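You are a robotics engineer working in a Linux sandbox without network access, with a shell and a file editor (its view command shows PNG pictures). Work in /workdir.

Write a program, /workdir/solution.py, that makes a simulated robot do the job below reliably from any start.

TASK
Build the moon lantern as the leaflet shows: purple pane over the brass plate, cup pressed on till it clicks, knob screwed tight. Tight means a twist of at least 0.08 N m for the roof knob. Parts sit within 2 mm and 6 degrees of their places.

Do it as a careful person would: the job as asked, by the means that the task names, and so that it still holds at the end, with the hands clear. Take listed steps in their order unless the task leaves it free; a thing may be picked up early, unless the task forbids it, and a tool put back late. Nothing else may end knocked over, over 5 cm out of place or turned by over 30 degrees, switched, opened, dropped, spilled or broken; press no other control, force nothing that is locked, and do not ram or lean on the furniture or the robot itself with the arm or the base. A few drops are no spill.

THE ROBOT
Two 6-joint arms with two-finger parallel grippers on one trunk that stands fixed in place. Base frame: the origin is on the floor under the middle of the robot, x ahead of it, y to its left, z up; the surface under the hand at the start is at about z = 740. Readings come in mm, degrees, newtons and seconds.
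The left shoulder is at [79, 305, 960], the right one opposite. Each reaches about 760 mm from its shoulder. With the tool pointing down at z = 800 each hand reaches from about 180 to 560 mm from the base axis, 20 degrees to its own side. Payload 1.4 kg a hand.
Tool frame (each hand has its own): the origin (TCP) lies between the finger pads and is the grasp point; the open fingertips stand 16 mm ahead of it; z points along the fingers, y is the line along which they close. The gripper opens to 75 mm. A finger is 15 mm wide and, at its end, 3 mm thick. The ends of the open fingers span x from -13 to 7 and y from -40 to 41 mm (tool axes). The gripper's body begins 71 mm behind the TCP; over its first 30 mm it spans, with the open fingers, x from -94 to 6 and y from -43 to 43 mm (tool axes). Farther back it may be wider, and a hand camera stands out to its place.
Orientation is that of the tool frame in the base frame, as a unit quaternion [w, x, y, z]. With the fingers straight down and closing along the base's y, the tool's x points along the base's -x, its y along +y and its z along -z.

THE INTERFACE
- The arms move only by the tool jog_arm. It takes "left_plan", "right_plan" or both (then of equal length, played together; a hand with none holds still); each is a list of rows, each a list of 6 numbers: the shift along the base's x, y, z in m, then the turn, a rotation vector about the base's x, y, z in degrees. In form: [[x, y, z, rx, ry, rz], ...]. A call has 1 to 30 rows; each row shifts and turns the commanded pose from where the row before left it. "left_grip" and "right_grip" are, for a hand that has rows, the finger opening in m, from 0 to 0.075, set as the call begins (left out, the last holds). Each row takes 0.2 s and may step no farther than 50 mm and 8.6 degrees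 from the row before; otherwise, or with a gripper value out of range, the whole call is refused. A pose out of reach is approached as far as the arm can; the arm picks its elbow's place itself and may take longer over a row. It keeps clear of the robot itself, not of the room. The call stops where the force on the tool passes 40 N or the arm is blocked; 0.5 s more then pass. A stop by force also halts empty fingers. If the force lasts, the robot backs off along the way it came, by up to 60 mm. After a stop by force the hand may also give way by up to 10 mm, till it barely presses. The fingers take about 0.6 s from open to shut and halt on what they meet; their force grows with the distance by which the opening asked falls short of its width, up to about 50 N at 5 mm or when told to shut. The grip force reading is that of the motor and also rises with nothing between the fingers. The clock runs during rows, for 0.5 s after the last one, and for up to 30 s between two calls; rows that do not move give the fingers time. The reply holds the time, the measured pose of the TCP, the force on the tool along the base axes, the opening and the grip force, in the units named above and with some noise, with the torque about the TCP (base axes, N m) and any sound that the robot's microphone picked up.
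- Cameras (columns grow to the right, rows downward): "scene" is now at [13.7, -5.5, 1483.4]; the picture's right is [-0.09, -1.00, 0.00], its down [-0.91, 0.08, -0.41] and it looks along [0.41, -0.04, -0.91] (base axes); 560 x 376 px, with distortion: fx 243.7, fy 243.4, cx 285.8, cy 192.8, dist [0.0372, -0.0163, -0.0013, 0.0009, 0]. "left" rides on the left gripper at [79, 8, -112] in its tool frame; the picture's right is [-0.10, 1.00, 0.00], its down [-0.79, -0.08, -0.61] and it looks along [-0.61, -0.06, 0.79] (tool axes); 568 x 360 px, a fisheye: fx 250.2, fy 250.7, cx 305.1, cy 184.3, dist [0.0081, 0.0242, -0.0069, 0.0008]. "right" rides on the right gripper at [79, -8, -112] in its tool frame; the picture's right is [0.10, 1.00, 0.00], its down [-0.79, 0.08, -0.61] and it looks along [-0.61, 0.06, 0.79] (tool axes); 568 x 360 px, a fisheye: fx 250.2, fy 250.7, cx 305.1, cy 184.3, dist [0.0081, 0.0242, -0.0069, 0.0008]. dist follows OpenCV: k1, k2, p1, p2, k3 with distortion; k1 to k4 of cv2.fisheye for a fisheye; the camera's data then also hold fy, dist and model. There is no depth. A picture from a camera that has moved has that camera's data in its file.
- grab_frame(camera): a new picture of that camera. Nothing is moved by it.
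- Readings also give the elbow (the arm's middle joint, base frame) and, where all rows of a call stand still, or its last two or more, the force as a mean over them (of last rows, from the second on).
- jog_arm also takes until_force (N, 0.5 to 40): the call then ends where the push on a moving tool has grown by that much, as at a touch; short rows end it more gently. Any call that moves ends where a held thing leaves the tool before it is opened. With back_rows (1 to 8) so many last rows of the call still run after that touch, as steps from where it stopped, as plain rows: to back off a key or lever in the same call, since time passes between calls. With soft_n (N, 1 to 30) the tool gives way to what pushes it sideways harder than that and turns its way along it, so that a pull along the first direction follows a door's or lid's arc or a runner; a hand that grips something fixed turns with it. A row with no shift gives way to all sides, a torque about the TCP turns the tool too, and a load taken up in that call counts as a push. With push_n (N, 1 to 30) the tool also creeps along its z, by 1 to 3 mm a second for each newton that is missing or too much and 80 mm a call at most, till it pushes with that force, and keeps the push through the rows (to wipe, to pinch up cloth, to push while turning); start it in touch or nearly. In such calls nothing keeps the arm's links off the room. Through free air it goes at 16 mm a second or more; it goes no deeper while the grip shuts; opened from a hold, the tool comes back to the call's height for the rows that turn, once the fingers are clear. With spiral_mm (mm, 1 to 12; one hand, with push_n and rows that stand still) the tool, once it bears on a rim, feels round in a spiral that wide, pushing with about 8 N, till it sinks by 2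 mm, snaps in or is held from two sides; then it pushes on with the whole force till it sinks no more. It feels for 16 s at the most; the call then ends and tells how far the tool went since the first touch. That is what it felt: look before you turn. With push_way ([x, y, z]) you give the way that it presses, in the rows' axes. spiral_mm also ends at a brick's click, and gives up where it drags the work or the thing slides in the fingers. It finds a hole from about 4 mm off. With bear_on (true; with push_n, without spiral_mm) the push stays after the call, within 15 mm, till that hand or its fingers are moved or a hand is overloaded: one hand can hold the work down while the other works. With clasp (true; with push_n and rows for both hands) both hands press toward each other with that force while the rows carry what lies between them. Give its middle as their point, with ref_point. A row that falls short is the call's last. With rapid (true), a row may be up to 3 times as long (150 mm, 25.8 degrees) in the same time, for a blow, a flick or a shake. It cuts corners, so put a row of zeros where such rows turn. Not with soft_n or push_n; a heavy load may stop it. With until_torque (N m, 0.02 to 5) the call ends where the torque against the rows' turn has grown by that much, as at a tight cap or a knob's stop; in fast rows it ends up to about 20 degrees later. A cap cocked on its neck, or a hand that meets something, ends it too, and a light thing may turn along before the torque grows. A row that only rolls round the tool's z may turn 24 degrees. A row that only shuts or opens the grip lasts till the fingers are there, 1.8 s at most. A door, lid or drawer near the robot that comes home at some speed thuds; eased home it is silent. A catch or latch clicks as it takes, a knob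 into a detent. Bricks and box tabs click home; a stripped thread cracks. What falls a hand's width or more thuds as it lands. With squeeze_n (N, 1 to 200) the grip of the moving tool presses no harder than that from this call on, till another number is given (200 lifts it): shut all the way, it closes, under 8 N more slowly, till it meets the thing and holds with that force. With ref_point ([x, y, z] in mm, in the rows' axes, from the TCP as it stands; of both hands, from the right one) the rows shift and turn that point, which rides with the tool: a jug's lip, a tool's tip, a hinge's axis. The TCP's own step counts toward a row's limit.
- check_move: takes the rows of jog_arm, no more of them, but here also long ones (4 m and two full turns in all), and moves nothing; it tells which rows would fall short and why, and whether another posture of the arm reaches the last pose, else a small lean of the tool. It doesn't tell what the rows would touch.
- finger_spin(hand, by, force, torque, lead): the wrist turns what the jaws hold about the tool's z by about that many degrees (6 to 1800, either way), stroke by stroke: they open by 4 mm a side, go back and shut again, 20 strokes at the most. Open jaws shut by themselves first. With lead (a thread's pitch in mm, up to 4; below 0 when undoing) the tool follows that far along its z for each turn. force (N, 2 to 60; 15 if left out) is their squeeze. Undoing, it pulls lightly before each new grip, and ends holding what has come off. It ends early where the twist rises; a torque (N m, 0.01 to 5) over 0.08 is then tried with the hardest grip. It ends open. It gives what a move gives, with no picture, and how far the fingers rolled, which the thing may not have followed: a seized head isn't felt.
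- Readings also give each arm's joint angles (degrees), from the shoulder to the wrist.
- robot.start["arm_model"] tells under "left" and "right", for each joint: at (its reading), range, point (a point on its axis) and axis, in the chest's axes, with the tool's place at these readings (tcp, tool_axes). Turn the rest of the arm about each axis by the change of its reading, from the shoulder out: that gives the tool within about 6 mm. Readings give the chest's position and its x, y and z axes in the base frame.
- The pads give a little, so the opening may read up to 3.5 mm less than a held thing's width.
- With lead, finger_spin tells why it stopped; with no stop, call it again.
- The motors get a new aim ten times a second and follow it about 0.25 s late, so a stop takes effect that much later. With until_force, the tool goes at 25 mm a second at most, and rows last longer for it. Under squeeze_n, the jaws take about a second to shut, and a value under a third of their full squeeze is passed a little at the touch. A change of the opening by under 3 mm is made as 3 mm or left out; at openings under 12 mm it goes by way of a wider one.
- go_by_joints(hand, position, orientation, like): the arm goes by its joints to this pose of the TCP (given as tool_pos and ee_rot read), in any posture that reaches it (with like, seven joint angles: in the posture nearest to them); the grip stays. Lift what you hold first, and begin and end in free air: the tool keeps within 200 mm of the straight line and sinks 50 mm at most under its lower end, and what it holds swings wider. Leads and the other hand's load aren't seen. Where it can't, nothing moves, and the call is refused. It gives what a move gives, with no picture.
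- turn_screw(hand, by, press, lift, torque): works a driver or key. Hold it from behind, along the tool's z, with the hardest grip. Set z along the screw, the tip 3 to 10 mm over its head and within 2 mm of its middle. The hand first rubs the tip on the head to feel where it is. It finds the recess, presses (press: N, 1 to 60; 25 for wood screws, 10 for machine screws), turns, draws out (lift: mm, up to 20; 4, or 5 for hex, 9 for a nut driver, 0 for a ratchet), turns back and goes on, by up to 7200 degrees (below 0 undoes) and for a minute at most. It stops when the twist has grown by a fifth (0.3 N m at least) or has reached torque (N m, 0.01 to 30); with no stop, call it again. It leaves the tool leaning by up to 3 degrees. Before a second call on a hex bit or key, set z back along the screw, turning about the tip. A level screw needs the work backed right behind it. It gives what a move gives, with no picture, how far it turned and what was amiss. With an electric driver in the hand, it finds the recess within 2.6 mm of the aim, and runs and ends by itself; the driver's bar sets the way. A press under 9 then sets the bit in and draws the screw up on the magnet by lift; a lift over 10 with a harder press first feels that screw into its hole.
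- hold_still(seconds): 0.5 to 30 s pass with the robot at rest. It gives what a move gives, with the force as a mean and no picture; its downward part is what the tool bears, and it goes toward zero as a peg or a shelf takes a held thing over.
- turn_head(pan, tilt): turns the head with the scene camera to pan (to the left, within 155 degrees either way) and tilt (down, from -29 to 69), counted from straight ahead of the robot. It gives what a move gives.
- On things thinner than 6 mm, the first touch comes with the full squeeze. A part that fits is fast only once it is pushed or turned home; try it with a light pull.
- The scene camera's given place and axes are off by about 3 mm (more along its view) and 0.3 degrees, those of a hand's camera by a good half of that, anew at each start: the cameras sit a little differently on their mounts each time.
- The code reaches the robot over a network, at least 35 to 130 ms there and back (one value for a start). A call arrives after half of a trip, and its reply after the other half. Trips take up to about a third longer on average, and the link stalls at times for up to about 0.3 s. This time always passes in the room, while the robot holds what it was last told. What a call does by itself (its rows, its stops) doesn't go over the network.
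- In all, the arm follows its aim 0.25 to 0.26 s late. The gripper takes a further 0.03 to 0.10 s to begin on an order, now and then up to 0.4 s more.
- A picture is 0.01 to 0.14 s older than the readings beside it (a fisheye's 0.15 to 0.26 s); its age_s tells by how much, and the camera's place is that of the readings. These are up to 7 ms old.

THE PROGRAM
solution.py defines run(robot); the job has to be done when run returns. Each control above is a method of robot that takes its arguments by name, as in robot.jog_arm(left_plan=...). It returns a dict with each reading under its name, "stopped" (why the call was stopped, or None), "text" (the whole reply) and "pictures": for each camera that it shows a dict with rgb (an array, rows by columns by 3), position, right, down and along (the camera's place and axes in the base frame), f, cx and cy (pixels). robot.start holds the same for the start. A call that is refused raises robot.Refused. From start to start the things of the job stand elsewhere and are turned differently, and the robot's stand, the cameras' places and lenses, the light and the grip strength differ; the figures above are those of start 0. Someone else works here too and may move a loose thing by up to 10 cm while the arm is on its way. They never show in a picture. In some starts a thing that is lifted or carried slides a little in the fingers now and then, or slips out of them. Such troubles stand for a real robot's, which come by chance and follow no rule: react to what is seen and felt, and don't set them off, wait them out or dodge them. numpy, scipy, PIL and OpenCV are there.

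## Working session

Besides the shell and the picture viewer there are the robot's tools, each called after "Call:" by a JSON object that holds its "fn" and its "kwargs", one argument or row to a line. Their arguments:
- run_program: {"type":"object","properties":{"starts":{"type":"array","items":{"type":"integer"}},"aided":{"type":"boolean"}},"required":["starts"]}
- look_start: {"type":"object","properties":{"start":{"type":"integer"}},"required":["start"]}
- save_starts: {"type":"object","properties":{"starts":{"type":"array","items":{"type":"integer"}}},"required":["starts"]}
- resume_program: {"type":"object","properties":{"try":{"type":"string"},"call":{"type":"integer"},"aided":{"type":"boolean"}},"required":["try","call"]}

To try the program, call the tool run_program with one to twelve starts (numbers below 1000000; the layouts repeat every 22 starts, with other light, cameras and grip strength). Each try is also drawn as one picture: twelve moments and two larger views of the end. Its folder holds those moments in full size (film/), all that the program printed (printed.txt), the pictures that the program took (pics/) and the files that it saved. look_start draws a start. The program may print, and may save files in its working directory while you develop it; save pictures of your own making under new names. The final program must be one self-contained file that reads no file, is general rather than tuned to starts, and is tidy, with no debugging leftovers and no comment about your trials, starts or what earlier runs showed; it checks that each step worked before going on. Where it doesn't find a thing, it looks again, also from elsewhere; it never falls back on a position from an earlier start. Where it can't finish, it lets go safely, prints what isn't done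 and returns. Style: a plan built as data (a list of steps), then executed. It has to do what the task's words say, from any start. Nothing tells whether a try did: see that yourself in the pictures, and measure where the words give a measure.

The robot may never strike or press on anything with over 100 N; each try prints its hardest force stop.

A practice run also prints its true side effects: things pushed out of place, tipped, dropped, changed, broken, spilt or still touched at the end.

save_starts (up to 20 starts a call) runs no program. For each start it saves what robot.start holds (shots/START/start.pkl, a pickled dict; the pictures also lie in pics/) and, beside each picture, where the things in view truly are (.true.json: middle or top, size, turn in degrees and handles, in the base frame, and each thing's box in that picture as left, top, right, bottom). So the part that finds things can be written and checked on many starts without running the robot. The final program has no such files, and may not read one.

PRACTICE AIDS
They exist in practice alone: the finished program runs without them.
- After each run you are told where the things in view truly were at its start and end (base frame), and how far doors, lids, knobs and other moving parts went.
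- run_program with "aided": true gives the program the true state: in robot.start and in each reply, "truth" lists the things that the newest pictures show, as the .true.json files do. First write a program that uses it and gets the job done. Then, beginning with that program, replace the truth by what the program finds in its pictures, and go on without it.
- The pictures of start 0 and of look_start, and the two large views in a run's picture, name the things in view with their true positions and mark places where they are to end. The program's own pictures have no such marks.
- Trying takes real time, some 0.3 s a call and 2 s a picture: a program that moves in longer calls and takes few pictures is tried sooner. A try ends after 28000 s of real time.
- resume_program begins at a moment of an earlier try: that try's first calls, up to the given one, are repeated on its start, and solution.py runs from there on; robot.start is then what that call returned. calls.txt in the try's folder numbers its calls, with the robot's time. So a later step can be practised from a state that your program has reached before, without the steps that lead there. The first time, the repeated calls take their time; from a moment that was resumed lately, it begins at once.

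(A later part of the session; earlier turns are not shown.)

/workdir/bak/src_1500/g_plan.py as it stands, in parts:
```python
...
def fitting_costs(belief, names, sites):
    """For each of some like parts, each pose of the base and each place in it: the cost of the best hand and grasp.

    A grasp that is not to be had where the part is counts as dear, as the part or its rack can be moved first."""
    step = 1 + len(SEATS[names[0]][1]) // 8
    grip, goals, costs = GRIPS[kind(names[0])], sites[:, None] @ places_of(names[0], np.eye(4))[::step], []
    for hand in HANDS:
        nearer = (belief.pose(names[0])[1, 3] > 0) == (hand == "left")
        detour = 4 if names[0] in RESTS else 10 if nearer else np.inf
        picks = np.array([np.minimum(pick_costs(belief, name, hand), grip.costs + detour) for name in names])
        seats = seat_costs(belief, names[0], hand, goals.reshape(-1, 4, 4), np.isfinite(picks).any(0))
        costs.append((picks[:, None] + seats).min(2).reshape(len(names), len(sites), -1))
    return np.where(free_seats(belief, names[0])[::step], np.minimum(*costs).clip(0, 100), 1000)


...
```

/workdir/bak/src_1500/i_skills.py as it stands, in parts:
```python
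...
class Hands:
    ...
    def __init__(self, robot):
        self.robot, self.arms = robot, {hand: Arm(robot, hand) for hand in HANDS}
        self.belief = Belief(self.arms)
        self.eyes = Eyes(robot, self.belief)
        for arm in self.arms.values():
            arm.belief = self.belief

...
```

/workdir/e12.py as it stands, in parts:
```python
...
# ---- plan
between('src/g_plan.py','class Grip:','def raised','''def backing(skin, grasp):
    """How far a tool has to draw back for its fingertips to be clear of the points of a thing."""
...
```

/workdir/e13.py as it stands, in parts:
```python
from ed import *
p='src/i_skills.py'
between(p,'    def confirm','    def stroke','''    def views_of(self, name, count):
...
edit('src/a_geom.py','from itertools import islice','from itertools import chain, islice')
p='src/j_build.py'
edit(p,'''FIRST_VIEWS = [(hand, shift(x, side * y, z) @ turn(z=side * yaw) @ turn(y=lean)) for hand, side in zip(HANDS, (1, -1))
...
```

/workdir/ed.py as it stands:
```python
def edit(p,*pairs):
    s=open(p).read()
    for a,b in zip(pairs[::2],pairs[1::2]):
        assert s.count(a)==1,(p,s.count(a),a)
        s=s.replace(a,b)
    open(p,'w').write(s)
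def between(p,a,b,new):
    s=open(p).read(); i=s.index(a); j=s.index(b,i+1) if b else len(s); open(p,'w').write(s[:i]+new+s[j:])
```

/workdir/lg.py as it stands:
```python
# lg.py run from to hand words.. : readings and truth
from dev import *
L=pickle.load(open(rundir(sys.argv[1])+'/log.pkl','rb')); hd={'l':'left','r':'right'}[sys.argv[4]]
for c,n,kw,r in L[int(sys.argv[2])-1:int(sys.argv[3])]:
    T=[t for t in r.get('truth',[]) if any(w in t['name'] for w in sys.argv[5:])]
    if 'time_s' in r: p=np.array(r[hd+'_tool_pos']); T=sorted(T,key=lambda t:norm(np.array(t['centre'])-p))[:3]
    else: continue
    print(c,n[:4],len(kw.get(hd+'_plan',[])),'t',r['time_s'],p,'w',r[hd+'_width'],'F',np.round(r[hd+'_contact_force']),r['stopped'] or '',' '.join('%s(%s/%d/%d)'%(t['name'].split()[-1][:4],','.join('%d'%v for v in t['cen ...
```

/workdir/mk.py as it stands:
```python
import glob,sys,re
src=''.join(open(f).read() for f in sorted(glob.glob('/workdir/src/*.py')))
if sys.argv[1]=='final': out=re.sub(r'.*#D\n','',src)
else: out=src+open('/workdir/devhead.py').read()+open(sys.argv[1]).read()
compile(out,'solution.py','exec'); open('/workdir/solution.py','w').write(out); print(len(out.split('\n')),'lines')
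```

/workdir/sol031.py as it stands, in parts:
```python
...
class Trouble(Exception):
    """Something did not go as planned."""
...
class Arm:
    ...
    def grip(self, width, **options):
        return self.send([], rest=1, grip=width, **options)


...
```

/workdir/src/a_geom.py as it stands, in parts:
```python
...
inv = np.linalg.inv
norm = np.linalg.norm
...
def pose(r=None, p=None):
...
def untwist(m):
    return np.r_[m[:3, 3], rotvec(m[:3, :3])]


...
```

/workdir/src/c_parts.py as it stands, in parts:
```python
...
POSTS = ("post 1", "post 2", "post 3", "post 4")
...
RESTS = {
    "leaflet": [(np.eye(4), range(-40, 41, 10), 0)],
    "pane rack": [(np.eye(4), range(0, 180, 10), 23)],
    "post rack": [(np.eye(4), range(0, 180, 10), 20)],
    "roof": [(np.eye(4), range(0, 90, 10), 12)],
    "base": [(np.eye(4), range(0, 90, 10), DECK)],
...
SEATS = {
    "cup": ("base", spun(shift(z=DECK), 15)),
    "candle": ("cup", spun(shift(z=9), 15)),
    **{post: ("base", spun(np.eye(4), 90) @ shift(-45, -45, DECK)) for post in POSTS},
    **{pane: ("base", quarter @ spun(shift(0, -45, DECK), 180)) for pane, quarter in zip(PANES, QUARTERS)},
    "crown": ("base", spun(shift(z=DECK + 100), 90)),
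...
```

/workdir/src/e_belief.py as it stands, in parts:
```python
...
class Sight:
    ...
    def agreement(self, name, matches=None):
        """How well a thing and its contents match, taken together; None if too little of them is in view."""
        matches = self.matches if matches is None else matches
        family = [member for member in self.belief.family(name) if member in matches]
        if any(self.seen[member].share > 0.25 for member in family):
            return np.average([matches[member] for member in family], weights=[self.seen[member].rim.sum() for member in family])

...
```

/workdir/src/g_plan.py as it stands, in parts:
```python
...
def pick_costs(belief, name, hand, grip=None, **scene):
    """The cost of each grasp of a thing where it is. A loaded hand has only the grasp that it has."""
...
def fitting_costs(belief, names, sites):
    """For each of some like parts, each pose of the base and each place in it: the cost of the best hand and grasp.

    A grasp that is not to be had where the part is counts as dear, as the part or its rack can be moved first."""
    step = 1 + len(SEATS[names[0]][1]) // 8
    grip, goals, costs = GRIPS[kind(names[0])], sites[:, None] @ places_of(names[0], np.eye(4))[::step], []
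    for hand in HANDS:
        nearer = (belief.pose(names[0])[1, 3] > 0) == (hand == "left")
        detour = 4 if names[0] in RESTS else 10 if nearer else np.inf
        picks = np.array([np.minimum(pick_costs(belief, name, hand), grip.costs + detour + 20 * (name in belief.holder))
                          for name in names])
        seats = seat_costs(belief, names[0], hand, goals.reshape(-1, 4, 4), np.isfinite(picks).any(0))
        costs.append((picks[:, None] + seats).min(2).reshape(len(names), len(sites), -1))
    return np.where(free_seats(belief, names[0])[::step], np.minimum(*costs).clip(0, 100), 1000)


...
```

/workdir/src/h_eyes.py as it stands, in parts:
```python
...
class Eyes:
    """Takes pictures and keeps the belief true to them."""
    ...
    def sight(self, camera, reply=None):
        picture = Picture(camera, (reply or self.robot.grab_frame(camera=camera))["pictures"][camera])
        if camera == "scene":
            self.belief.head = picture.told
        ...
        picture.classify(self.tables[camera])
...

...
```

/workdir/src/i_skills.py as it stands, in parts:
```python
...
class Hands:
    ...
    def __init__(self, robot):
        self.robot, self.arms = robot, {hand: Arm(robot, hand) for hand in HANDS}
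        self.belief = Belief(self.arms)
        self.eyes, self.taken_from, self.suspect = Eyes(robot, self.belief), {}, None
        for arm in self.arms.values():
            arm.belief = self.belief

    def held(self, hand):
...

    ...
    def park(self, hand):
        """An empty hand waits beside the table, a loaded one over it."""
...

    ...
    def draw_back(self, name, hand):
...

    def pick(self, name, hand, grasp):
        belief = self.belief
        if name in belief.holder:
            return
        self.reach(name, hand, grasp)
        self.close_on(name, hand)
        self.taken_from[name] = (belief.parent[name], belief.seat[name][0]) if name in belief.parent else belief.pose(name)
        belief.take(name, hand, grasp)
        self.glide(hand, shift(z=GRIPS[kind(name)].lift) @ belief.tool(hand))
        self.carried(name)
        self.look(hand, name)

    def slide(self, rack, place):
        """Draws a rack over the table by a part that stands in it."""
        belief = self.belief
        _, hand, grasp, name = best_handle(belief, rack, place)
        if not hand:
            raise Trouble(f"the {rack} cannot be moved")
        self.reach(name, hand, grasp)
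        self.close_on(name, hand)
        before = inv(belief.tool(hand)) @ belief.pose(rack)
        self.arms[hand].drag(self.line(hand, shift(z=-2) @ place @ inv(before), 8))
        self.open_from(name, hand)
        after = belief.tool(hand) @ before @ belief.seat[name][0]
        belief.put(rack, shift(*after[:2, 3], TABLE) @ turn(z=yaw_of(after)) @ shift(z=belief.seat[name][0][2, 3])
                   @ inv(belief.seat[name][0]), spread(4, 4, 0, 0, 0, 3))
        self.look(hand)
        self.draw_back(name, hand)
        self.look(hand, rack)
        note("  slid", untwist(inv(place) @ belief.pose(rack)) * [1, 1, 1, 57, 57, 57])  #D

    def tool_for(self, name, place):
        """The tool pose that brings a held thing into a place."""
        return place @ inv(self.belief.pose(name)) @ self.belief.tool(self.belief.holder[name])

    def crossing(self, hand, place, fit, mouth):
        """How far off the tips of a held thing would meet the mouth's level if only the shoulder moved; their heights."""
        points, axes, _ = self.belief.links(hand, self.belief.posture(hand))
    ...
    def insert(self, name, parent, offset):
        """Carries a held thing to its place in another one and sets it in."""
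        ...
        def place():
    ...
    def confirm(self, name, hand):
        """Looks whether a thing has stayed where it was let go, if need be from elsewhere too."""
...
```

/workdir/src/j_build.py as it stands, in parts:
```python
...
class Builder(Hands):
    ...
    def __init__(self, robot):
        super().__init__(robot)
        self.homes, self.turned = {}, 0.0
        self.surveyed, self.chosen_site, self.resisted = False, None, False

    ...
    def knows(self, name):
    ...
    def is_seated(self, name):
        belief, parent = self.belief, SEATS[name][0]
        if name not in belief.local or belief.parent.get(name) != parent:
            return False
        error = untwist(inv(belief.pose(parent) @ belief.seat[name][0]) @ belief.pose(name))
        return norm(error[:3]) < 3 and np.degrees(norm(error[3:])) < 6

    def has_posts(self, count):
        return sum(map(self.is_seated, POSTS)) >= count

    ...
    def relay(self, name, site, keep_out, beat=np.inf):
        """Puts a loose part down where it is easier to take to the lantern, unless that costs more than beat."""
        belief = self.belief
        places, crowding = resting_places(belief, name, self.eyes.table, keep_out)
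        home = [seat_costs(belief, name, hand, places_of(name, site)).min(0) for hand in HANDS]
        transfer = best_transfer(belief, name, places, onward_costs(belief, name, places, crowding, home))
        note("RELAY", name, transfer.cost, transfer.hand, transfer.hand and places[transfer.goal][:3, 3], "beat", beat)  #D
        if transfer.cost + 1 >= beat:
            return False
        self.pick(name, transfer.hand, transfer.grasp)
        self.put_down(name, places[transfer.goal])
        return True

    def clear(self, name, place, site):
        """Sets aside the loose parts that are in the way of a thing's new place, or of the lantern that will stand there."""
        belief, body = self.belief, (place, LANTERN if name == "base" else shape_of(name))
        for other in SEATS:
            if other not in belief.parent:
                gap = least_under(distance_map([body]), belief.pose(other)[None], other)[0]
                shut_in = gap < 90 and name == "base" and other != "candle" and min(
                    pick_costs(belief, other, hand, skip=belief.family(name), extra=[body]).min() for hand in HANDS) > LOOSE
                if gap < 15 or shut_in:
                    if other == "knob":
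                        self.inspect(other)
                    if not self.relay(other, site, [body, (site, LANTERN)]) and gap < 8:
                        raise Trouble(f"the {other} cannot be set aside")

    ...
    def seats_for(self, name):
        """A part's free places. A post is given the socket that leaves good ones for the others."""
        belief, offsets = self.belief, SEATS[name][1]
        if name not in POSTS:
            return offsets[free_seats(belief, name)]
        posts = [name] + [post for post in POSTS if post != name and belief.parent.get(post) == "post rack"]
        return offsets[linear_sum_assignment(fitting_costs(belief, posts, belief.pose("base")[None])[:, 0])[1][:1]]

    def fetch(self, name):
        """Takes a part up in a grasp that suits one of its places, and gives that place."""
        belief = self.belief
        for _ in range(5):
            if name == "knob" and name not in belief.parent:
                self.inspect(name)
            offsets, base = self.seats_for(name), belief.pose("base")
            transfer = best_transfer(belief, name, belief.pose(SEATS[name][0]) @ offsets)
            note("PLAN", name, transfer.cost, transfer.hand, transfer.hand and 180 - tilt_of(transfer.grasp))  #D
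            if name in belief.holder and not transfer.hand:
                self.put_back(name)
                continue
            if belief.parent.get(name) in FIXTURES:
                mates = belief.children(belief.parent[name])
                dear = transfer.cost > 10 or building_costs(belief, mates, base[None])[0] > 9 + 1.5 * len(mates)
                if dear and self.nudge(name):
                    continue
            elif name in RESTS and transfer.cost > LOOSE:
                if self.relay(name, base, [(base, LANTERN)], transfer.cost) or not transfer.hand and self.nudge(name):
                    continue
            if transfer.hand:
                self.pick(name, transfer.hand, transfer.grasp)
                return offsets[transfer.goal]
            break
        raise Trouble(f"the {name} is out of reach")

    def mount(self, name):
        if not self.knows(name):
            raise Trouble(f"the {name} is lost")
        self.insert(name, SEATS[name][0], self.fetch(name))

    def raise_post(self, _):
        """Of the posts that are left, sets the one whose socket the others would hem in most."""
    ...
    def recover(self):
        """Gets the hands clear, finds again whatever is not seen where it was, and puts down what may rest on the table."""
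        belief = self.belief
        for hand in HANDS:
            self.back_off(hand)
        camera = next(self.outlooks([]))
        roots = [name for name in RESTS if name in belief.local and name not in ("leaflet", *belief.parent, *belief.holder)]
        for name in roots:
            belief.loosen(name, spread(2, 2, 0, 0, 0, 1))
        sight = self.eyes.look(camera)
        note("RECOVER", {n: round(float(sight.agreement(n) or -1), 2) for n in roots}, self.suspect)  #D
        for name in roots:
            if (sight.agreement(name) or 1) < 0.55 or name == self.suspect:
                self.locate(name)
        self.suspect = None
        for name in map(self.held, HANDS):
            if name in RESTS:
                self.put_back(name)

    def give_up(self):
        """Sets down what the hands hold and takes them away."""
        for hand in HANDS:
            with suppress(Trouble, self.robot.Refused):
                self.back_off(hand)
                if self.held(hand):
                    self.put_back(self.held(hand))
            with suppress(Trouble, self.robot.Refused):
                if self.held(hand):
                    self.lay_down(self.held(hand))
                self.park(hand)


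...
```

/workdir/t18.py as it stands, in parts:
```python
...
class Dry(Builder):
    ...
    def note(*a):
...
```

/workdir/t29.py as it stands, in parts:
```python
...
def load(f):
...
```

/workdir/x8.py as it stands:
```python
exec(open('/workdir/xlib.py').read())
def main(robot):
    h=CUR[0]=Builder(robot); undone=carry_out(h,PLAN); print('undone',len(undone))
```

```bash
cd /workdir && cat > e14.py <<'E'
from ed import *
edit('src/g_plan.py','''        picks = np.array([np.minimum(pick_costs(belief, name, hand), grip.costs + detour + 20 * (name in belief.holder))
                          for name in names])
''','''        picks = np.array([np.minimum(pick_costs(belief, name, hand), grip.costs + detour) for name in names])
''')
p='src/j_build.py'
between(p,'        belief, parent = self.belief, SEATS[name][0]\n        if name not in belief.local','    def has_posts','''        return self.knows(name) and self.belief.parent.get(name) == SEATS[name][0] and name not in self.askew

''')
edit(p,'''            if other not in belief.parent:
                gap''','''            if other in RESTS and other not in belief.parent:
                gap''','''        if name not in POSTS:
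            return offsets[free''','''        if name in belief.holder:
            return self.chosen_seat[None]
        if name not in POSTS:
            return offsets[free''','''                self.pick(name, transfer.hand, transfer.grasp)
                return offsets[transfer.goal]
''','''                self.chosen_seat = offsets[transfer.goal]
                return self.pick(name, transfer.hand, transfer.grasp)
''','"""Takes a part up in a grasp that suits one of its places, and gives that place."""','"""Chooses one of a part\'s places and takes the part up in a grasp that suits it."""',
'''        self.insert(name, SEATS[name][0], self.fetch(name))
''','''        self.fetch(name)
        self.insert(name, SEATS[name][0], self.chosen_seat)
''','self.surveyed, self.chosen_site, self.resisted = False, None, False','self.surveyed, self.chosen_site, self.chosen_seat, self.resisted = False, None, None, False',
'''            if (sight.agreement(name) or 1) < 0.55 or name == self.suspect:
''','''            if (sight.agreement(name) or name != self.suspect) < 0.55:
''','''            with suppress(Trouble, self.robot.Refused):
                if self.held(hand):
                    self.lay_down(self.held(hand))
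                self.park(hand)
''','''            with suppress(Trouble, self.robot.Refused):
                self.park(hand)
''')
p='src/i_skills.py'
edit(p,'''        self.eyes, self.taken_from, self.suspect = Eyes(robot, self.belief), {}, None
''','''        self.eyes = Eyes(robot, self.belief)
        self.taken_from, self.askew, self.suspect = {}, set(), None
''','''        self.draw_back(name, hand)
        self.confirm(name, hand)

    def views_of''','''        self.draw_back(name, hand)
        self.confirm(name, hand)
        error = untwist(inv(belief.pose(parent) @ offset) @ belief.pose(name)) if parent else np.zeros(6)
        note("   error", error * [1, 1, 1, 57, 57, 57])  #D
        if norm(error[:3]) > 3 or np.degrees(norm(error[3:])) > 6:
            self.askew.add(name)
            raise Trouble(f"the {name} sits askew")
        self.askew.discard(name)

    def views_of''')
E
python e14.py && python t18.py 2>&1 | cut -c1-330
```

```text
0 12s cu:2.0r <SITE 26.0 22.0 [300,-50,740] 95.0> ca:1.1l po:1.9l po:1.3l po:1.4l po:1.6l pu:1.6r or:1.9r ye:1.8r te:1.4r cr:2.3l ro:2.0r kn:3.2l
1 9s cu:2.0r <SITE 35.9 23.3 [345,-10,740] -173.0> ca:1.1l po:1.4l po:1.6l po:1.6l po:1.8l pu:1.8r or:1.6r ye:2.1r te:1.5r cr:2.2l ro:2.1r kn:3.2l
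2 10s cu:1.8r <SITE 19.9 19.9 [347,-39,740] 171.0> ca:1.2l po:1.5l po:1.8l po:1.4l po:1.5l pu:1.8r or:1.4r ye:1.8r te:1.5r cr:2.3l ro:inf- <RELAY roof 4.7 right [492,-220,740] beat inf> ro:2.1r kn:3.0l
3 10s cu:2.2l <SITE 141.9 22.1 [315,-70,740] 179.0> ca:1.5l po:1.5l po:1.4l po:2.1l po:1.7l pu:1.6r or:1.4r ye:1.8r te:1.4r cr:2.2l ro:2.2r kn:3.1l
4 8s cu:2.3r <SITE 29.1 26.3 [375,-10,740] -174.0> ca:1.2l po:2.0l po:1.7l po:1.8l po:4.8l pu:1.7r or:1.7r ye:2.9r te:1.6r cr:2.2l ro:2.1r kn:2.9l
5 23s cu:2.1l <SITE 348.4 49.2 [375,-30,740] -178.0> <RELAY roof 3.4 right [376,-492,740] beat inf> ca:1.1l po:inf- <NUDGE post rack 6.1 [1,-38,0,0,0,-12]> <slide 2.4 left post 3> po:2.6l po:2.2l po:3.0l po:1.5l pu:1.8r <NUDGE pane rack 7.3 [0,-20,0,0,0,-23]> <slide 1.7 right orange> pu:1.7r or:1.6r ye:2.6r te:1.6r cr:2.3l ro:2.
6 17s cu:1.9l <SITE 57.4 32.3 [360,-30,740] 16.0> ca:1.1l po:inf- <NUDGE post rack 6.5 [0,0,0,0,0,-12]> <slide 2.2 left post 3> po:2.3l po:1.6l po:2.3l po:2.1l pu:1.5r or:2.6r ye:2.2r te:1.7r cr:2.2l ro:2.2l kn:3.3l
7 13s cu:3.6r <SITE 249.3 51.0 [420,30,740] 93.0> ca:1.7l po:1.6l po:1.5l po:1.4l po:2.1l pu:4.6r <NUDGE pane rack 13.0 [5,-38,0,0,0,-23]> <RELAY roof 3.8 right [424,-540,740] beat inf> <slide 2.7 right orange> pu:4.2r or:3.0r ye:4.3r te:2.1r cr:2.6l ro:2.5r kn:inf- <RELAY knob 5.0 left [367,-181,754] beat inf> kn:2.9r
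8 8s cu:3.6r <SITE 245.0 31.0 [375,-10,740] 85.0> <RELAY roof 5.2 left [468,636,740] beat inf> ca:1.1l po:5.6l po:1.7l po:1.7l po:2.0l pu:1.9r or:2.1r ye:2.1r te:1.7r cr:2.2l ro:2.4l kn:inf- <RELAY knob 5.9 left [303,-205,754] beat inf> kn:3.0r
9 9s cu:2.2r <SITE 48.9 27.9 [375,-10,740] -93.0> ca:1.1l po:1.6l po:1.7l po:1.5l po:2.5l pu:1.6r or:1.7r ye:3.0r te:2.1r cr:2.2l ro:2.2r kn:inf- <RELAY knob 12.0 left [324,-206,754] beat inf> kn:4.4r
10 9s cu:1.8r <SITE 22.5 22.5 [349,-140,740] -164.0> ca:1.4l po:1.6l po:1.5l po:4.8l po:2.8r pu:1.4r or:1.6r ye:3.5r te:1.5r cr:2.2r ro:2.3r kn:2.8l
11 7s cu:2.4l <SITE 247.4 27.7 [375,-30,740] 82.0> ca:1.1l po:1.5l po:3.2l po:1.9l po:4.2l pu:1.8r or:2.0r ye:1.9r te:1.6r cr:2.3l ro:2.5r kn:4.3l
12 16s cu:3.2r <SITE 337.9 49.4 [420,-30,740] 92.0> <RELAY crown 4.0 left [428,528,740] beat inf> ca:inf- <RELAY candle inf None None beat inf> <NUDGE post rack 32.3 [-38,0,0,0,0,-12]> <slide 2.2 left post 2> ca:3.9l po:5.9l po:1.6l po:1.8l po:1.7l pu:2.9r <NUDGE pane rack 8.6 [14,-15,0,0,0,23]> <slide 1.6 right orange> pu:2.7r 
13 12s cu:2.6l <SITE 48.7 35.2 [330,-10,740] -107.0> <RELAY crown 4.1 left [472,572,740] beat inf> ca:1.1l po:1.5l po:1.6l po:1.5l po:1.7l pu:1.5r or:1.6r <NUDGE pane rack 7.1 [14,-35,0,0,0,0]> <slide 1.7 right orange> or:1.6r ye:3.0r te:1.7r cr:2.3l ro:2.2r kn:3.1l
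14 16s cu:2.0l <SITE 33.3 33.3 [356,50,740] 91.0> ca:3.1l po:1.4l po:1.4l po:1.5l po:1.7l pu:2.7r <NUDGE pane rack 8.9 [28,-26,0,0,0,-12]> <slide 1.6 right orange> pu:2.6r or:2.8r ye:2.0r te:1.7r cr:2.2l ro:2.3r kn:3.0l
15 11s cu:2.1r <SITE 36.5 23.0 [315,-130,740] -6.0> ca:1.4l po:1.6l po:1.9l po:1.6l po:3.6r pu:1.3r or:1.5r ye:1.7r te:1.5r cr:2.6l ro:2.1r kn:3.0l
16 7s cu:2.3r <SITE 338.2 31.5 [390,-30,740] -101.0> ca:1.2l po:1.6l po:2.0l po:2.7l po:6.6l pu:1.6r or:1.7r ye:3.0r te:2.0r cr:2.3l ro:2.2r kn:4.7l
17 16s cu:2.2l <SITE 63.0 36.7 [375,-10,740] -90.0> ca:1.2l po:1.5l po:1.8l po:1.6l po:2.3l pu:1.7r <NUDGE pane rack 9.2 [38,0,0,0,0,12]> <slide 1.6 right orange> pu:1.6r or:1.6r ye:2.4r te:2.2r cr:2.2l ro:2.2r kn:inf- <RELAY knob 4.5 left [331,-225,754] beat inf> kn:3.0r
18 11s cu:3.3r <SITE inf 27.3 [375,-10,740] 5.0> ca:1.1l po:1.5l po:1.5l po:1.4l po:1.9l pu:1.5r or:2.4r ye:1.9r te:1.8r cr:2.5l ro:2.2r kn:4.9l
19 9s cu:2.2l <SITE 43.6 21.6 [315,-70,740] -90.0> ca:1.2l po:2.1l po:1.4l po:1.5l po:1.7l pu:1.4r or:1.4r ye:1.8r te:1.7r cr:2.2l ro:2.4r kn:2.9l
20 11s cu:2.1r <SITE 21.8 21.8 [363,-17,740] -79.0> ca:1.1l po:2.0l po:1.3l po:1.4l po:1.5l pu:1.6r or:1.5r ye:1.9r te:2.5r cr:2.3l ro:2.1r kn:inf- <RELAY knob 4.3 left [276,202,754] beat inf> kn:2.9l
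21 10s cu:2.2r <SITE 139.9 24.1 [330,-10,740] 6.0> <RELAY crown 3.7 left [384,560,740] beat inf> ca:1.1l po:2.0l po:1.4l po:1.5l po:1.8l pu:1.4r or:1.8r ye:1.6r te:1.7r cr:2.2l ro:2.1r kn:3.0l
```

```bash
cd /workdir && for s in 37 41 42; do grep MARK runs/031_start$s/notes.txt | tail -1; tail -1 runs/031_start$s/calls.txt | cut -c1-100; ls runs/031_start$s/pics | grep -c png; done; python t18.py 5 12 | cut -c300-; time python jr.py 031 ''
```

```text
[514] ==== MARK finish lantern cpu 87
514 1248.7 s jog_arm
143
[595] ==== MARK finish lantern cpu 84
595 1562.6 s jog_arm
158
[570] ==== MARK finish lantern cpu 97
570 1415.6 s jog_arm
156
r ye:2.6r te:1.6r cr:2.3l ro:2.1r kn:inf- <RELAY knob 4.3 left [331,301,754] beat inf> kn:2.7l
lide 1.6 right orange> pu:2.7r or:1.9r ye:1.9r te:1.8r cr:2.5l ro:4.0r kn:3.9l
cup 0.0±0.7 0.1±0.3 -0.3±0.8 -1.5±2.2 | candle -0.1±0.7 -0.0±0.3 0.6±0.7 -1.2±0.7 | crown -0.3±0.4 0.2±0.2 0.1±0.3 0.0±0.1 | roof 0.8±0.5 -0.0±0.3 0.5±0.3 -0.1±0.2 | knob 0.9±0.6 0.0±0.4 0.0±0.2 -0.3±0.3 | post -0.1±0.4 0.0±0.3 0.3±0.4 -0.4±0.7 | pane -0.0±0.5 0.3±0.4 0.5±0.4 0.0±0.2 | shifted {'knob': 3, 'knob 42/439': 1, 'base': 1} low {'base': 4, 'candle': 6}
real	1m27.924s
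user	2m36.106s
sys	0m2.484s
```

```bash
cd /workdir && python mk.py x8.py && cp solution.py sol032.py
```

```text
2408 lines
```

Call:
{"fn": "run_program", "kwargs": {
  "starts": [49,51,52,53,56,57],
  "aided": true
}}

```text
start 49: the program ran to its end; ended at 1309 s after 575 calls; force stops 0; side effects: none; picture: runs/032_start49/film.png
truly, at the start (base frame, mm): lantern base middle [534.0, 98.0, 754.0], turned 167.0 degrees; battery candle middle [340.0, 394.0, 771.0], turned 120.0 degrees; grooved post middle [614.0, 472.0, 809.0], turned -91.0 degrees; grooved post middle [613.0, 412.0, 809.0], turned -1.0 degrees; grooved post middle [612.0, 352.0, 809.0], turned -91.0 degrees; grooved post middle [611.0, 292.0, 809.0], turned -1.0 degrees; lantern pane middle [537.0, -253.0, 797.0], turned -89.0 degrees; lantern pane middle [425.0, -254.0, 797.0], turned -89.0 degrees; lantern pane middle [593.0, -252.0, 797.0], turned -89.0 degrees; lantern pane middle [481.0, -253.0, 797.0], turned -89.0 degrees; lantern crown middle [427.0, 264.0, 746.0], turned -80.0 degrees; lantern roof middle [482.0, -105.0, 773.0], turned -93.0 degrees; candle cup middle [381.0, 74.0, 750.0], turned -76.0 degrees; roof knob middle [497.0, 563.0, 754.0], turned -29.0 degrees; pane holder middle [511.0, -253.0, 752.0], turned -89.0 degrees; post holder middle [613.0, 382.0, 750.0], turned -91.0 degrees
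truly, at the end (base frame, mm): lantern base middle [375.0, -22.0, 754.0], turned -163.0 degrees; grooved post middle [404.0, 34.0, 811.0], turned -163.0 degrees; grooved post middle [318.0, 7.0, 811.0], turned -73.0 degrees; grooved post middle [345.0, -79.0, 811.0], turned 17.0 degrees; lantern pane middle [361.0, 21.0, 811.0], turned -163.0 degrees; lantern pane middle [332.0, -36.0, 811.0], turned -73.0 degrees; lantern crown middle [375.0, -22.0, 868.0], turned -162.0 degrees; lantern roof middle [375.0, -22.0, 899.0], turned -73.0 degrees; roof knob middle [375.0, -22.0, 946.0], turned 148.0 degrees
Trying to bring the base within reach: the right arm was held up (stopped in row 6 (right hand): the held thing left the tool; the commanded pose is now the measured one).
Trying to bring the base within reach: the left arm was held up (stopped in row 7 (left hand): the held thing left the tool; the commanded pose is now the measured one).
Trying to screw the knob tight: the right hand cannot reach [380. -36. 994.].
Trying to screw the knob tight: the right hand cannot reach [380. -35. 994.].
Trying to screw the knob tight: the right hand cannot reach [379. -35. 994.].
Trying to screw the knob tight: the right hand cannot reach [379. -35. 994.].
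Trying to screw the knob tight: the right hand cannot reach [379. -35. 994.].
undone 1

start 51: the program ran to its end; ended at 1269 s after 548 calls; force stops 0; side effects: none; picture: runs/032_start51/film.png
truly, at the start (base frame, mm): lantern base middle [504.0, 79.0, 754.0], turned 93.0 degrees; battery candle middle [587.0, 227.0, 771.0], turned 26.0 degrees; grooved post middle [491.0, 389.0, 809.0], turned -101.0 degrees; grooved post middle [479.0, 330.0, 809.0], turned -11.0 degrees; grooved post middle [468.0, 271.0, 809.0], turned -101.0 degrees; grooved post middle [456.0, 212.0, 809.0], turned -11.0 degrees; lantern pane middle [602.0, -302.0, 797.0], turned -98.0 degrees; lantern pane middle [491.0, -287.0, 797.0], turned -98.0 degrees; lantern pane middle [658.0, -309.0, 797.0], turned -98.0 degrees; lantern pane middle [547.0, -295.0, 797.0], turned -98.0 degrees; lantern crown middle [521.0, 573.0, 746.0], turned 42.0 degrees; lantern roof middle [477.0, -140.0, 773.0], turned -79.0 degrees; candle cup middle [637.0, -81.0, 750.0], turned -22.0 degrees; roof knob middle [654.0, 359.0, 754.0], turned 40.0 degrees; post holder middle [473.0, 300.0, 750.0], turned -101.0 degrees; pane holder middle [576.0, -299.0, 752.0], turned -98.0 degrees
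truly, at the end (base frame, mm): lantern base middle [417.0, 36.0, 754.0], turned 93.0 degrees; grooved post middle [375.0, -12.0, 811.0], turned 3.0 degrees; grooved post middle [370.0, 78.0, 811.0], turned -86.0 degrees; lantern pane middle [372.0, 34.0, 811.0], turned -87.0 degrees; lantern crown middle [417.0, 36.0, 868.0], turned 3.0 degrees; lantern roof middle [418.0, 36.0, 899.0], turned -87.0 degrees; roof knob middle [418.0, 36.0, 946.0], turned -150.0 degrees
Trying to set the candle in: the candle is not where it was.
Trying to screw the knob tight: the left hand cannot reach [403.  33. 995.].
Trying to screw the knob tight: the left hand cannot reach [402.  32. 994.].
Trying to screw the knob tight: the left hand cannot reach [402.  32. 994.].
Trying to screw the knob tight: the left hand cannot reach [402.  32. 994.].
Trying to screw the knob tight: the left hand cannot reach [402.  32. 994.].
undone 1

start 52: the program ran to its end; ended at 1169 s after 518 calls; force stops 0; side effects: none; picture: runs/032_start52/film.png
truly, at the start (base frame, mm): lantern base middle [526.0, 102.0, 754.0], turned 85.0 degrees; battery candle middle [393.0, 519.0, 771.0], turned 33.0 degrees; grooved post middle [553.0, 497.0, 809.0], turned -90.0 degrees; grooved post middle [553.0, 437.0, 809.0], turned 0.0 degrees; grooved post middle [553.0, 377.0, 809.0], turned -90.0 degrees; grooved post middle [553.0, 317.0, 809.0], turned 0.0 degrees; lantern pane middle [503.0, -245.0, 797.0], turned -105.0 degrees; lantern pane middle [395.0, -217.0, 797.0], turned -105.0 degrees; lantern pane middle [557.0, -259.0, 797.0], turned -105.0 degrees; lantern pane middle [449.0, -231.0, 797.0], turned -105.0 degrees; lantern crown middle [411.0, 303.0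, 746.0], turned -124.0 degrees; lantern roof middle [465.0, -77.0, 773.0], turned 177.0 degrees; candle cup middle [611.0, -49.0, 750.0], turned -57.0 degrees; roof knob middle [637.0, 209.0, 754.0], turned 42.0 degrees; pane holder middle [478.0, -239.0, 752.0], turned -105.0 degrees; post holder middle [553.0, 407.0, 750.0], turned -90.0 degrees
truly, at the end (base frame, mm): lantern base middle [374.0, -7.0, 754.0], turned 85.0 degrees; grooved post middle [424.0, 34.0, 811.0], turned 175.0 degrees; grooved post middle [325.0, -47.0, 811.0], turned -5.0 degrees; grooved post middle [334.0, 42.0, 811.0], turned -95.0 degrees; lantern pane middle [379.0, 38.0, 811.0], turned 175.0 degrees; lantern pane middle [329.0, -2.0, 811.0], turned -96.0 degrees; lantern crown middle [374.0, -7.0, 868.0], turned -96.0 degrees; lantern roof middle [375.0, -6.0, 899.0], turned -95.0 degrees; roof knob middle [375.0, -6.0, 946.0], turned 140.0 degrees
Trying to put the crown on: the crown is not where it was.
Trying to screw the knob tight: the left hand cannot reach [359.  -8. 994.].
Trying to screw the knob tight: the left hand cannot reach [358.  -9. 994.].
Trying to screw the knob tight: the left hand cannot reach [358.  -9. 994.].
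Trying to screw the knob tight: the left hand cannot reach [358.  -9. 994.].
Trying to screw the knob tight: the left hand cannot reach [358.  -9. 994.].
undone 1

start 53: the program ran to its end; ended at 1015 s after 465 calls; force stops 0; side effects: none; picture: runs/032_start53/film.png
truly, at the start (base frame, mm): lantern base middle [495.0, 2.0, 754.0], turned -93.0 degrees; battery candle middle [378.0, 329.0, 771.0], turned -126.0 degrees; grooved post middle [533.0, 340.0, 809.0], turned -90.0 degrees; grooved post middle [534.0, 280.0, 809.0], turned 0.0 degrees; grooved post middle [534.0, 220.0, 809.0], turned -90.0 degrees; grooved post middle [534.0, 160.0, 809.0], turned 0.0 degrees; lantern pane middle [492.0, -357.0, 797.0], turned -108.0 degrees; lantern pane middle [385.0, -321.0, 797.0], turned -108.0 degrees; lantern pane middle [545.0, -374.0, 797.0], turned -108.0 degrees; lantern pane middle [438.0, -339.0, 797.0], turned -108.0 degrees; lantern crown middle [405.0, 180.0, 746.0], turned -76.0 degrees; lantern roof middle [490.0, -165.0, 773.0], turned 10.0 degrees; candle cup middle [360.0, -169.0, 750.0], turned 121.0 degrees; roof knob middle [620.0, 162.0, 754.0], turned 88.0 degrees; pane holder middle [467.0, -349.0, 752.0], turned -108.0 degrees; post holder middle [534.0, 250.0, 750.0], turned -90.0 degrees
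truly, at the end (base frame, mm): lantern base middle [374.0, -16.0, 754.0], turned -93.0 degrees; grooved post middle [332.0, 32.0, 811.0], turned -93.0 degrees; grooved post middle [327.0, -58.0, 811.0], turned -3.0 degrees; lantern pane middle [329.0, -13.0, 811.0], turned -93.0 degrees; lantern crown middle [374.0, -16.0, 868.0], turned -93.0 degrees; lantern roof middle [374.0, -16.0, 899.0], turned -3.0 degrees; roof knob middle [374.0, -16.0, 946.0], turned -165.0 degrees
Trying to screw the knob tight: the right hand cannot reach [374. -28. 995.].
Trying to screw the knob tight: the right hand cannot reach [375. -29. 995.].
Trying to screw the knob tight: the right hand cannot reach [375. -29. 995.].
Trying to screw the knob tight: the right hand cannot reach [375. -29. 995.].
Trying to screw the knob tight: the right hand cannot reach [375. -29. 995.].
undone 1

start 56: the program ran to its end; ended at 1826 s after 780 calls; force stops 0; side effects: none; picture: runs/032_start56/film.png
truly, at the start (base frame, mm): lantern base middle [450.0, -210.0, 754.0], turned 77.0 degrees; battery candle middle [679.0, 119.0, 771.0], turned 127.0 degrees; grooved post middle [558.0, 305.0, 809.0], turned -90.0 degrees; grooved post middle [558.0, 245.0, 809.0], turned 0.0 degrees; grooved post middle [558.0, 185.0, 809.0], turned -90.0 degrees; grooved post middle [558.0, 125.0, 809.0], turned 0.0 degrees; lantern pane middle [526.0, -376.0, 797.0], turned -88.0 degrees; lantern pane middle [414.0, -380.0, 797.0], turned -88.0 degrees; lantern pane middle [582.0, -374.0, 797.0], turned -88.0 degrees; lantern pane middle [470.0, -378.0, 797.0], turned -88.0 degrees; lantern crown middle [465.0, -26.0, 746.0], turned -120.0 degrees; lantern roof middle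 [638.0, -219.0, 773.0], turned 136.0 degrees; candle cup middle [370.0, 215.0, 750.0], turned -128.0 degrees; roof knob middle [474.0, 330.0, 754.0], turned 41.0 degrees; pane holder middle [500.0, -377.0, 752.0], turned -88.0 degrees; post holder middle [558.0, 215.0, 750.0], turned -90.0 degrees
truly, at the end (base frame, mm): lantern base middle [422.0, -35.0, 754.0], turned 91.0 degrees; grooved post middle [376.0, 9.0, 811.0], turned -89.0 degrees; grooved post middle [377.0, -81.0, 811.0], turned 1.0 degrees; grooved post middle [466.0, 11.0, 811.0], turned -179.0 degrees; lantern pane middle [421.0, 10.0, 811.0], turned 1.0 degrees; lantern pane middle [377.0, -36.0, 811.0], turned 91.0 degrees; lantern crown middle [422.0, -35.0, 868.0], turned -89.0 degrees; lantern roof middle [422.0, -35.0, 899.0], turned 91.0 degrees; roof knob middle [422.0, -35.0, 946.0], turned 121.0 degrees
Trying to raise post 1 of 4: the post 1 does not go in.
Trying to raise post 1 of 4: the post 1 does not go in.
Trying to screw the knob tight: the right hand cannot reach [416. -50. 995.].
Trying to screw the knob tight: the right hand cannot reach [417. -50. 995.].
Trying to screw the knob tight: the right hand cannot reach [417. -50. 995.].
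Trying to screw the knob tight: the right hand cannot reach [417. -50. 995.].
Trying to screw the knob tight: the right hand cannot reach [417. -50. 995.].
undone 1

start 57: the program ran to its end; ended at 1579 s after 675 calls; force stops 0; side effects: none; picture: runs/032_start57/film.png
truly, at the start (base frame, mm): lantern base middle [487.0, -3.0, 754.0], turned -92.0 degrees; battery candle middle [319.0, 488.0, 771.0], turned 59.0 degrees; grooved post middle [436.0, 315.0, 809.0], turned -93.0 degrees; grooved post middle [432.0, 255.0, 809.0], turned -3.0 degrees; grooved post middle [428.0, 195.0, 809.0], turned -93.0 degrees; grooved post middle [425.0, 135.0, 809.0], turned -3.0 degrees; lantern pane middle [514.0, -392.0, 797.0], turned -111.0 degrees; lantern pane middle [409.0, -353.0, 797.0], turned -111.0 degrees; lantern pane middle [567.0, -412.0, 797.0], turned -111.0 degrees; lantern pane middle [462.0, -373.0, 797.0], turned -111.0 degrees; lantern crown middle [310.0, 65.0, 746.0], turned -178.0 degrees; lantern roof middle [452.0, -184.0, 773.0], turned 63.0 degrees; candle cup middle [578.0, 113.0, 750.0], turned 50.0 degrees; roof knob middle [404.0, 441.0, 754.0], turned -37.0 degrees; post holder middle [430.0, 225.0, 750.0], turned -93.0 degrees; pane holder middle [490.0, -383.0, 752.0], turned -111.0 degrees
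truly, at the end (base frame, mm): lantern base middle [325.0, -50.0, 754.0], turned -130.0 degrees; grooved post middle [388.0, -45.0, 811.0], turned 140.0 degrees; grooved post middle [330.0, -114.0, 811.0], turned 50.0 degrees; grooved post middle [319.0, 13.0, 811.0], turned -130.0 degrees; grooved post middle [261.0, -56.0, 811.0], turned -40.0 degrees; lantern pane middle [290.0, -22.0, 811.0], turned -130.0 degrees; lantern pane middle [353.0, -16.0, 811.0], turned 140.0 degrees; lantern crown middle [324.0, -51.0, 868.0], turned 140.0 degrees; lantern roof middle [324.0, -51.0, 899.0], turned 50.0 degrees; roof knob middle [324.0, -51.0, 940.0], turned 111.0 degrees
Trying to set the candle in: the left hand cannot reach [806. 280. 838.].
Trying to screw the knob tight: the right hand cannot reach [324. -53. 983.].
undone 0
```

```bash
cd /workdir
for s in 49 51 52 53 56 57; do echo == $s $(grep "PLAN\|BLOCKED\|TROUBLE" runs/032_start$s/notes.txt | sed 's/np.float64//g' | awk '/PLAN/{n=$3; if(n=="post"){printf " post:%s%s/%d", $5,substr($6,1,1),$7} else printf " %s:%s%s/%d", n,$4,substr($5,1,1),$6} /BLOCKED/{printf "*"} /TROUBLE/{printf "!"}'); done; grep -h "SHIFTED\|LOCATED\|RECOVER" runs/032*/notes.txt | grep -v "RECOVER.*None$" | cut -c1-170; python t33.py 032
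```

```text
== 49 cup:2.12l/20!! candle:1.12l/10 post:infN/0 post:2.78l/30 post:2.12l/30 post:3.08l/30 post:1.9l/20 purple:1.9r/20 purple:1.87r/20* orange:1.87r/10 yellow:3.15r/30 teal:1.94r/20 crown:2.31l/10 roof:2.01r/20 knob:infN/0 knob:2.7l/60!!!!!
== 51 cup:3.55r/40 candle:1.86l/20! candle:1.93l/30 post:1.65l/20** post:1.51l/20** post:1.41l/20 post:2.11l/20 purple:infN/0 purple:4.39r/40 orange:3.22r/30 yellow:1.86r/20 teal:3.04r/30 crown:2.63l/10 roof:2.46r/20 knob:infN/0 knob:2.91r/75!!!!!
== 52 cup:3.55r/40 candle:1.14l/10 post:1.92l/20 post:2.1l/20* post:4.55l/30 post:1.53l/20** purple:1.99r/20 orange:2.16r/20 yellow:1.68r/20* teal:1.89r/20 crown:2.22l/10! crown:2.21l/10 roof:2.17r/20 knob:infN/0 knob:3.28l/75!!!!!
== 53 cup:2.16r/20 candle:1.1l/10 post:1.58l/10 post:1.68l/10 post:1.64l/20 post:2.37l/20* purple:1.66r/10 orange:1.58r/10 yellow:1.93r/20* teal:2.23r/20 crown:2.24l/10 roof:2.21r/20 knob:infN/0 knob:4.91r/90!!!!!
== 56 cup:3.29r/40* candle:5.51l/45 post:1.55l/20**************! post:infN/0**************! post:infN/0 post:1.56l/20* post:1.74l/20** post:1.82l/20 post:3.48l/30 purple:3.43r/30 purple:3.3r/30 orange:2.29r/20 yellow:1.67r/20** teal:2.24r/20 crown:2.47l/10 roof:4.03r/40 knob:3.42l/75!!!!!
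== 57 cup:2.71l/30**** candle:1.11l/10! candle:1.11l/10 post:1.63l/20* post:1.93l/20 post:1.59l/10* post:1.66l/10* purple:1.54r/10 orange:1.51r/10 yellow:1.87r/10 teal:2.16r/20 crown:2.14r/10 roof:2.03r/10 knob:3.09l/75!
[60] LOCATED roof scene [482.5,-103.2,773.3]
[102] LOCATED base scene [532.6,98.3,754.0]
[213]      SHIFTED crown 0.49 0.84
[73] RECOVER {'pane rack': 0.9, 'post rack': 0.9, 'roof': 0.83, 'base': 0.83, 'crown': 0.89, 'candle': 0.17, 'knob': 0.97} candle
[75] LOCATED candle scene [600.3,175.9,771.0]
[51]      SHIFTED roof 0.39 0.97
[406] RECOVER {'pane rack': 0.81, 'post rack': 0.86, 'roof': 0.92, 'base': 0.72, 'crown': 0.28, 'knob': 0.96} crown
[408] LOCATED crown scene [380.0,227.5,746.0]
[52]      SHIFTED post rack 0.56 0.76
[324]      SHIFTED pane rack 0.59 0.74
[363]      SHIFTED crown 0.52 0.81
[68]      SHIFTED crown 0.54 0.78
[162]      SHIFTED post 1 0.55 0.68
[697]      SHIFTED crown 0.59 0.83
[762]      SHIFTED knob 0.44 0.69
[72]      SHIFTED post rack 0.6 0.78
[394]      SHIFTED pane rack 0.52 0.81
start49 53:roof slid [5,4,127] 72:roof slid [4,3,-1] 95:cup slid [4,77,56] 328:pane slid [1,-3,6] 473:crown slid [-2,-4,2] 502:roof slid [-5,-4,2]
start51 40:cup slid [5,2,2] 68:battery candle moved 51 146:post slid [3,-5,2] 247:roof slid [-1,14,0] 289:pane slid [9,-1,-5] 327:pane slid [0,-17,6] 362:pane slid [2,-16,3] 396:pane slid [11,-3,-5] 442:crown slid [-6,-4,1] 469:roof slid [-1,-21,3] 524:knob slid [24,-9,5]
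start52 93:candle slid [1,6,2] 118:post slid [7,3,1] 149:post slid [-1,8,2] 189:post slid [5,-4,2] 295:pane slid [5,-2,2] 306:pane slid [1,0,5] 327:pane slid [1,-2,6] 371:pane slid [4,3,5] 401:lantern crown moved 83 496:knob slid [9,2,2]
start53 40:cup slid [4,0,4] 129:post slid [0,2,7] 223:pane slid [7,-4,0] 256:pane slid [0,-6,2] 290:pane slid [2,-6,4] 334:pane slid [5,-3,0] 362:crown slid [2,0,6] 443:knob slid [7,-1,3]
start56 28:cup slid [-3,-3,-6] 66:crown slid [18,-2,1] 112:candle slid [4,2,-4] 137:post slid [3,0,8] 139:post slid [-1,6,3] 251:post slid [-2,-14,-8] 254:post slid [3,6,4] 358:post slid [-3,-4,-3] 361:post slid [3,6,5] 388:post slid [-3,7,3] 419:post slid [-2,8,6] 457:post slid [5,-2,-2] 485:post slid [-5,11,9] 569:pane slid [6,6,0] 601:pane slid [5,5,1] 696:crown slid [-1,14,7] 758:knob slid [17,9,12]
start57 79:crown slid [18,2,-3] 103:cup slid [-4,-4,0] 207:post slid [1,-4,4] 269:post slid [-3,-2,4] 308:pane slid [8,-12,0] 347:pane slid [-2,-10,3] 375:pane slid [-4,-12,3] 404:pane slid [8,-10,-2] 431:crown slid [-2,-16,1] 484:knob slid [0,-2,-6] 508:knob slid [-5,-9,-2] 515:knob slid [-6,-9,-3] 522:knob slid [-7,-10,-2] 529:knob slid [-6,-9,-2] 536:knob slid [-6,-9,-1] 543:knob slid [-6,-9,-2] 550:knob slid [-6,-10,-2] 557:knob slid [-5,-10,-2] 564:knob slid [-6,-10,-2] 571:knob slid [-5,-10,-2] 578:knob slid [-6,-10,-2] 585:knob slid [-6,-10,-1] 592:knob slid [-6,-10,-2] 599:knob slid [-6,-9,-2]
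```

```bash
cd /workdir && python lg.py 032_start49 50 56 r roof | cut -c1-190; python lg.py 032_start49 91 98 l base cup| cut -c1-190; grep -n "width" runs/032_start49/notes.txt | head -8 | tr '\n' ' '; python - <<'E'
import pickle,glob
for d in sorted(glob.glob('/workdir/runs/03[12]*')):
    L=pickle.load(open(d+'/log.pkl','rb')); print(d[-2:],[max(r.get(h+'_gripper_force',0) for c,n,k,r in L) for h in('left','right')],end='; ')
E
```

```text
50 jog_ 1 t 119.0 [ 483.8 -104.   796. ] w 27.5 F [4. 3. 1.]  roof(482,-105,774/-93/0) knob(497,563,754/-29/90)
51 jog_ 8 t 121.2 [ 484.  -104.6  808.9] w 27.5 F [-0.  0. -2.]  roof(482,-105,782/-94/2) knob(497,563,754/-29/90)
53 jog_ 29 t 125.2 [ 454.7 -117.3  923. ] w 0.0 F [ 0.  1. -0.] stopped in row 6 (right hand): the held thing left the tool; the commanded pose is now the measured one roof(485,-105,773/-87/
54 jog_ 1 t 126.2 [ 454.6 -117.   922.9] w 16.0 F [ 0. -0. -1.]  roof(485,-105,773/-87/0) knob(497,563,754/-29/90)
55 jog_ 13 t 129.4 [ 443.4 -120.1  966.1] w 16.0 F [3. 0. 1.]  roof(485,-105,773/-87/0) knob(497,563,754/-29/90)
56 jog_ 22 t 134.4 [ 133.6 -563.2 1000.9] w 16.0 F [ 0.  2. -0.]  roof(485,-105,773/-87/0) knob(497,563,754/-29/90)
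92 jog_ 1 t 216.6 [535.4  96.3 782.6] w 43.0 F [-1.  1. -0.]  cup(535,99,772/-74/0) base(535,99,754/167/0)
93 jog_ 9 t 219.0 [528.7  99.  786. ] w 43.0 F [ 8. -4. -2.]  cup(528,102,775/-74/2) base(527,102,757/167/2)
95 jog_ 14 t 222.1 [481.5  35.9 836.2] w 0.0 F [ 1. -0. -0.] stopped in row 7 (left hand): the held thing left the tool; the commanded pose is now the measured one cup(533,98,772/-74/0) base
96 jog_ 1 t 223.0 [481.3  35.7 836.1] w 16.0 F [-0.  0. -1.]  cup(533,98,772/-74/0) base(533,98,754/167/0)
97 jog_ 10 t 225.7 [467.   45.4 876.8] w 16.0 F [ 3. -2. -0.]  cup(533,98,772/-74/0) base(533,98,754/167/0)
98 jog_ 27 t 231.8 [129.3 554.  998.3] w 16.0 F [-1. -1. -1.]  cup(533,98,772/-74/0) base(533,98,754/167/0)
15:[23]   width 42.8 37:[50]   width 27.5 51:[69]   width 27.5 63:[92]   width 43.0 77:[112]   width 42.8 89:[133]   width 35.5 112:[162]   width 19.2 119:[185]   width 19.2 33 [60.6, 0.2]; 36 [55.7, 55.5]; 37 [51.6, 51.8]; 38 [56.6, 56.6]; 41 [50.8, 50.7]; 42 [50.7, 50.8]; 49 [58.8, 58.8]; 51 [58.8, 58.7]; 52 [52.8, 52.9]; 53 [59.6, 59.6]; 56 [59.8, 59.9]; 57 [53.6, 54.0]; 
```

```bash
cd /workdir && awk '/^\[(11[5-9]|1[2-7][0-9])\]/' runs/032_start56/notes.txt | sed 's/np.float64//g' | cut -c1-150 | head -90
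```

```text
[115]     line [[-1.3,4.1]] [7.2]
[116]     line [[0.6,1.4]] [6.3]
[117]     line [[0.2,-1.1]] [6.6]
[118]     line [[-0.4,0.1]] [6.4]
[119]      dip [[-0.7,1.1]] [-3.6]
[120]    press 3 [-2.7,-0.4,5.4,-0.4,1.3,0.2] base(422,-36,754/91/0)
[121]    press 3 [-2.4,-1.4,3.3,-0.4,1.3,0.1] base(422,-36,754/91/0)
[122]    press 5 [-3.1,-1.5,-1.0,-0.4,1.4,0.1] base(421,-35,754/91/0)
[126]    confirm candle 0.76
[126]    error [-0.1,-0.1,-0.0,0.0,-0.0,-0.0]
[126]    after base(421,-35,754/91/0)
[126] ==== MARK set the candle in cpu 29
[126] PLAN post 1 1.55 left 20.0
[126] travel left [527.0,305.0,895.0] 3 0
[128] pick post 1 [6.5,2.3,4.6]
[133]   at [-2.2,-0.8,-0.1]
[134]   at [0.1,0.1,-0.8]
[136]   width 19.2
[138] travel left [376.0,8.0,852.0] 2 0
[141]     line [[-2.3,-1.1]] [10.7]
[142]     line [[-3.1,-0.8]] [10.7]
[143]     line [[-2.1,-0.5]] [10.2]
[144]     line [[-0.4,-1.6]] [10.4]
[145]     line [[-0.1,-0.3]] [10.4]
[146]     line [[-0.3,-0.0]] [10.7]
[147]      dip [[0.2,0.3]] [8.8]
[148]      dip [[1.0,0.7]] [8.0]
[149]      dip [[2.6,1.3]] [7.6]
[149]    BLOCKED 0.0 0.0 post(382,4,823/-90/2)
[151]     line [[-0.5,-1.9]] [10.1]
[152]     line [[-0.7,-2.2]] [10.4]
[153]     line [[0.5,-0.4]] [10.3]
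[154]     line [[0.7,-0.6]] [10.4]
[155]      dip [[2.1,-0.6]] [8.7]
[156]      dip [[2.4,0.2]] [7.8]
[157]      dip [[2.5,4.5]] [6.9]
[158]      dip [[3.1,8.8]] [5.9]
[159]      dip [[6.1,26.4]] [2.0]
[159]    BLOCKED 0.0 0.0 post(397,2,822/-89/13)
[161]     line [[1.3,5.2]] [-7.6]
[162]      SHIFTED post 1 0.55 0.68
[162]     line [[1.7,-13.2]] [-8.9]
[163]     line [[-1.3,3.0]] [1.9]
[164]     line [[-0.0,1.2]] [3.2]
[165]     line [[-0.4,2.0]] [2.9]
[166]     line [[0.1,0.7]] [4.2]
[167]     line [[-0.5,-1.7]] [3.5]
[168]     line [[-0.6,-0.6]] [3.7]
[169]     line [[-0.6,-0.8]] [3.3]
[170]      dip [[-0.4,-0.6]] [0.0]
[171]      dip [[-0.3,-0.4]] [-0.4]
[171]    BLOCKED 1.5 0.0 post(377,8,822/-90/13)
[173]     line [[0.5,-0.3]] [4.2]
[174]     line [[0.1,-0.3]] [3.9]
[175]      dip [[-0.2,-0.1]] [-0.5]
[176]      dip [[0.3,0.0]] [-0.8]
[176]    BLOCKED -1.5 0.0 post(380,7,822/-90/13)
[178]     line [[0.1,-1.1]] [4.8]
[179]     line [[0.5,-1.3]] [4.5]
```

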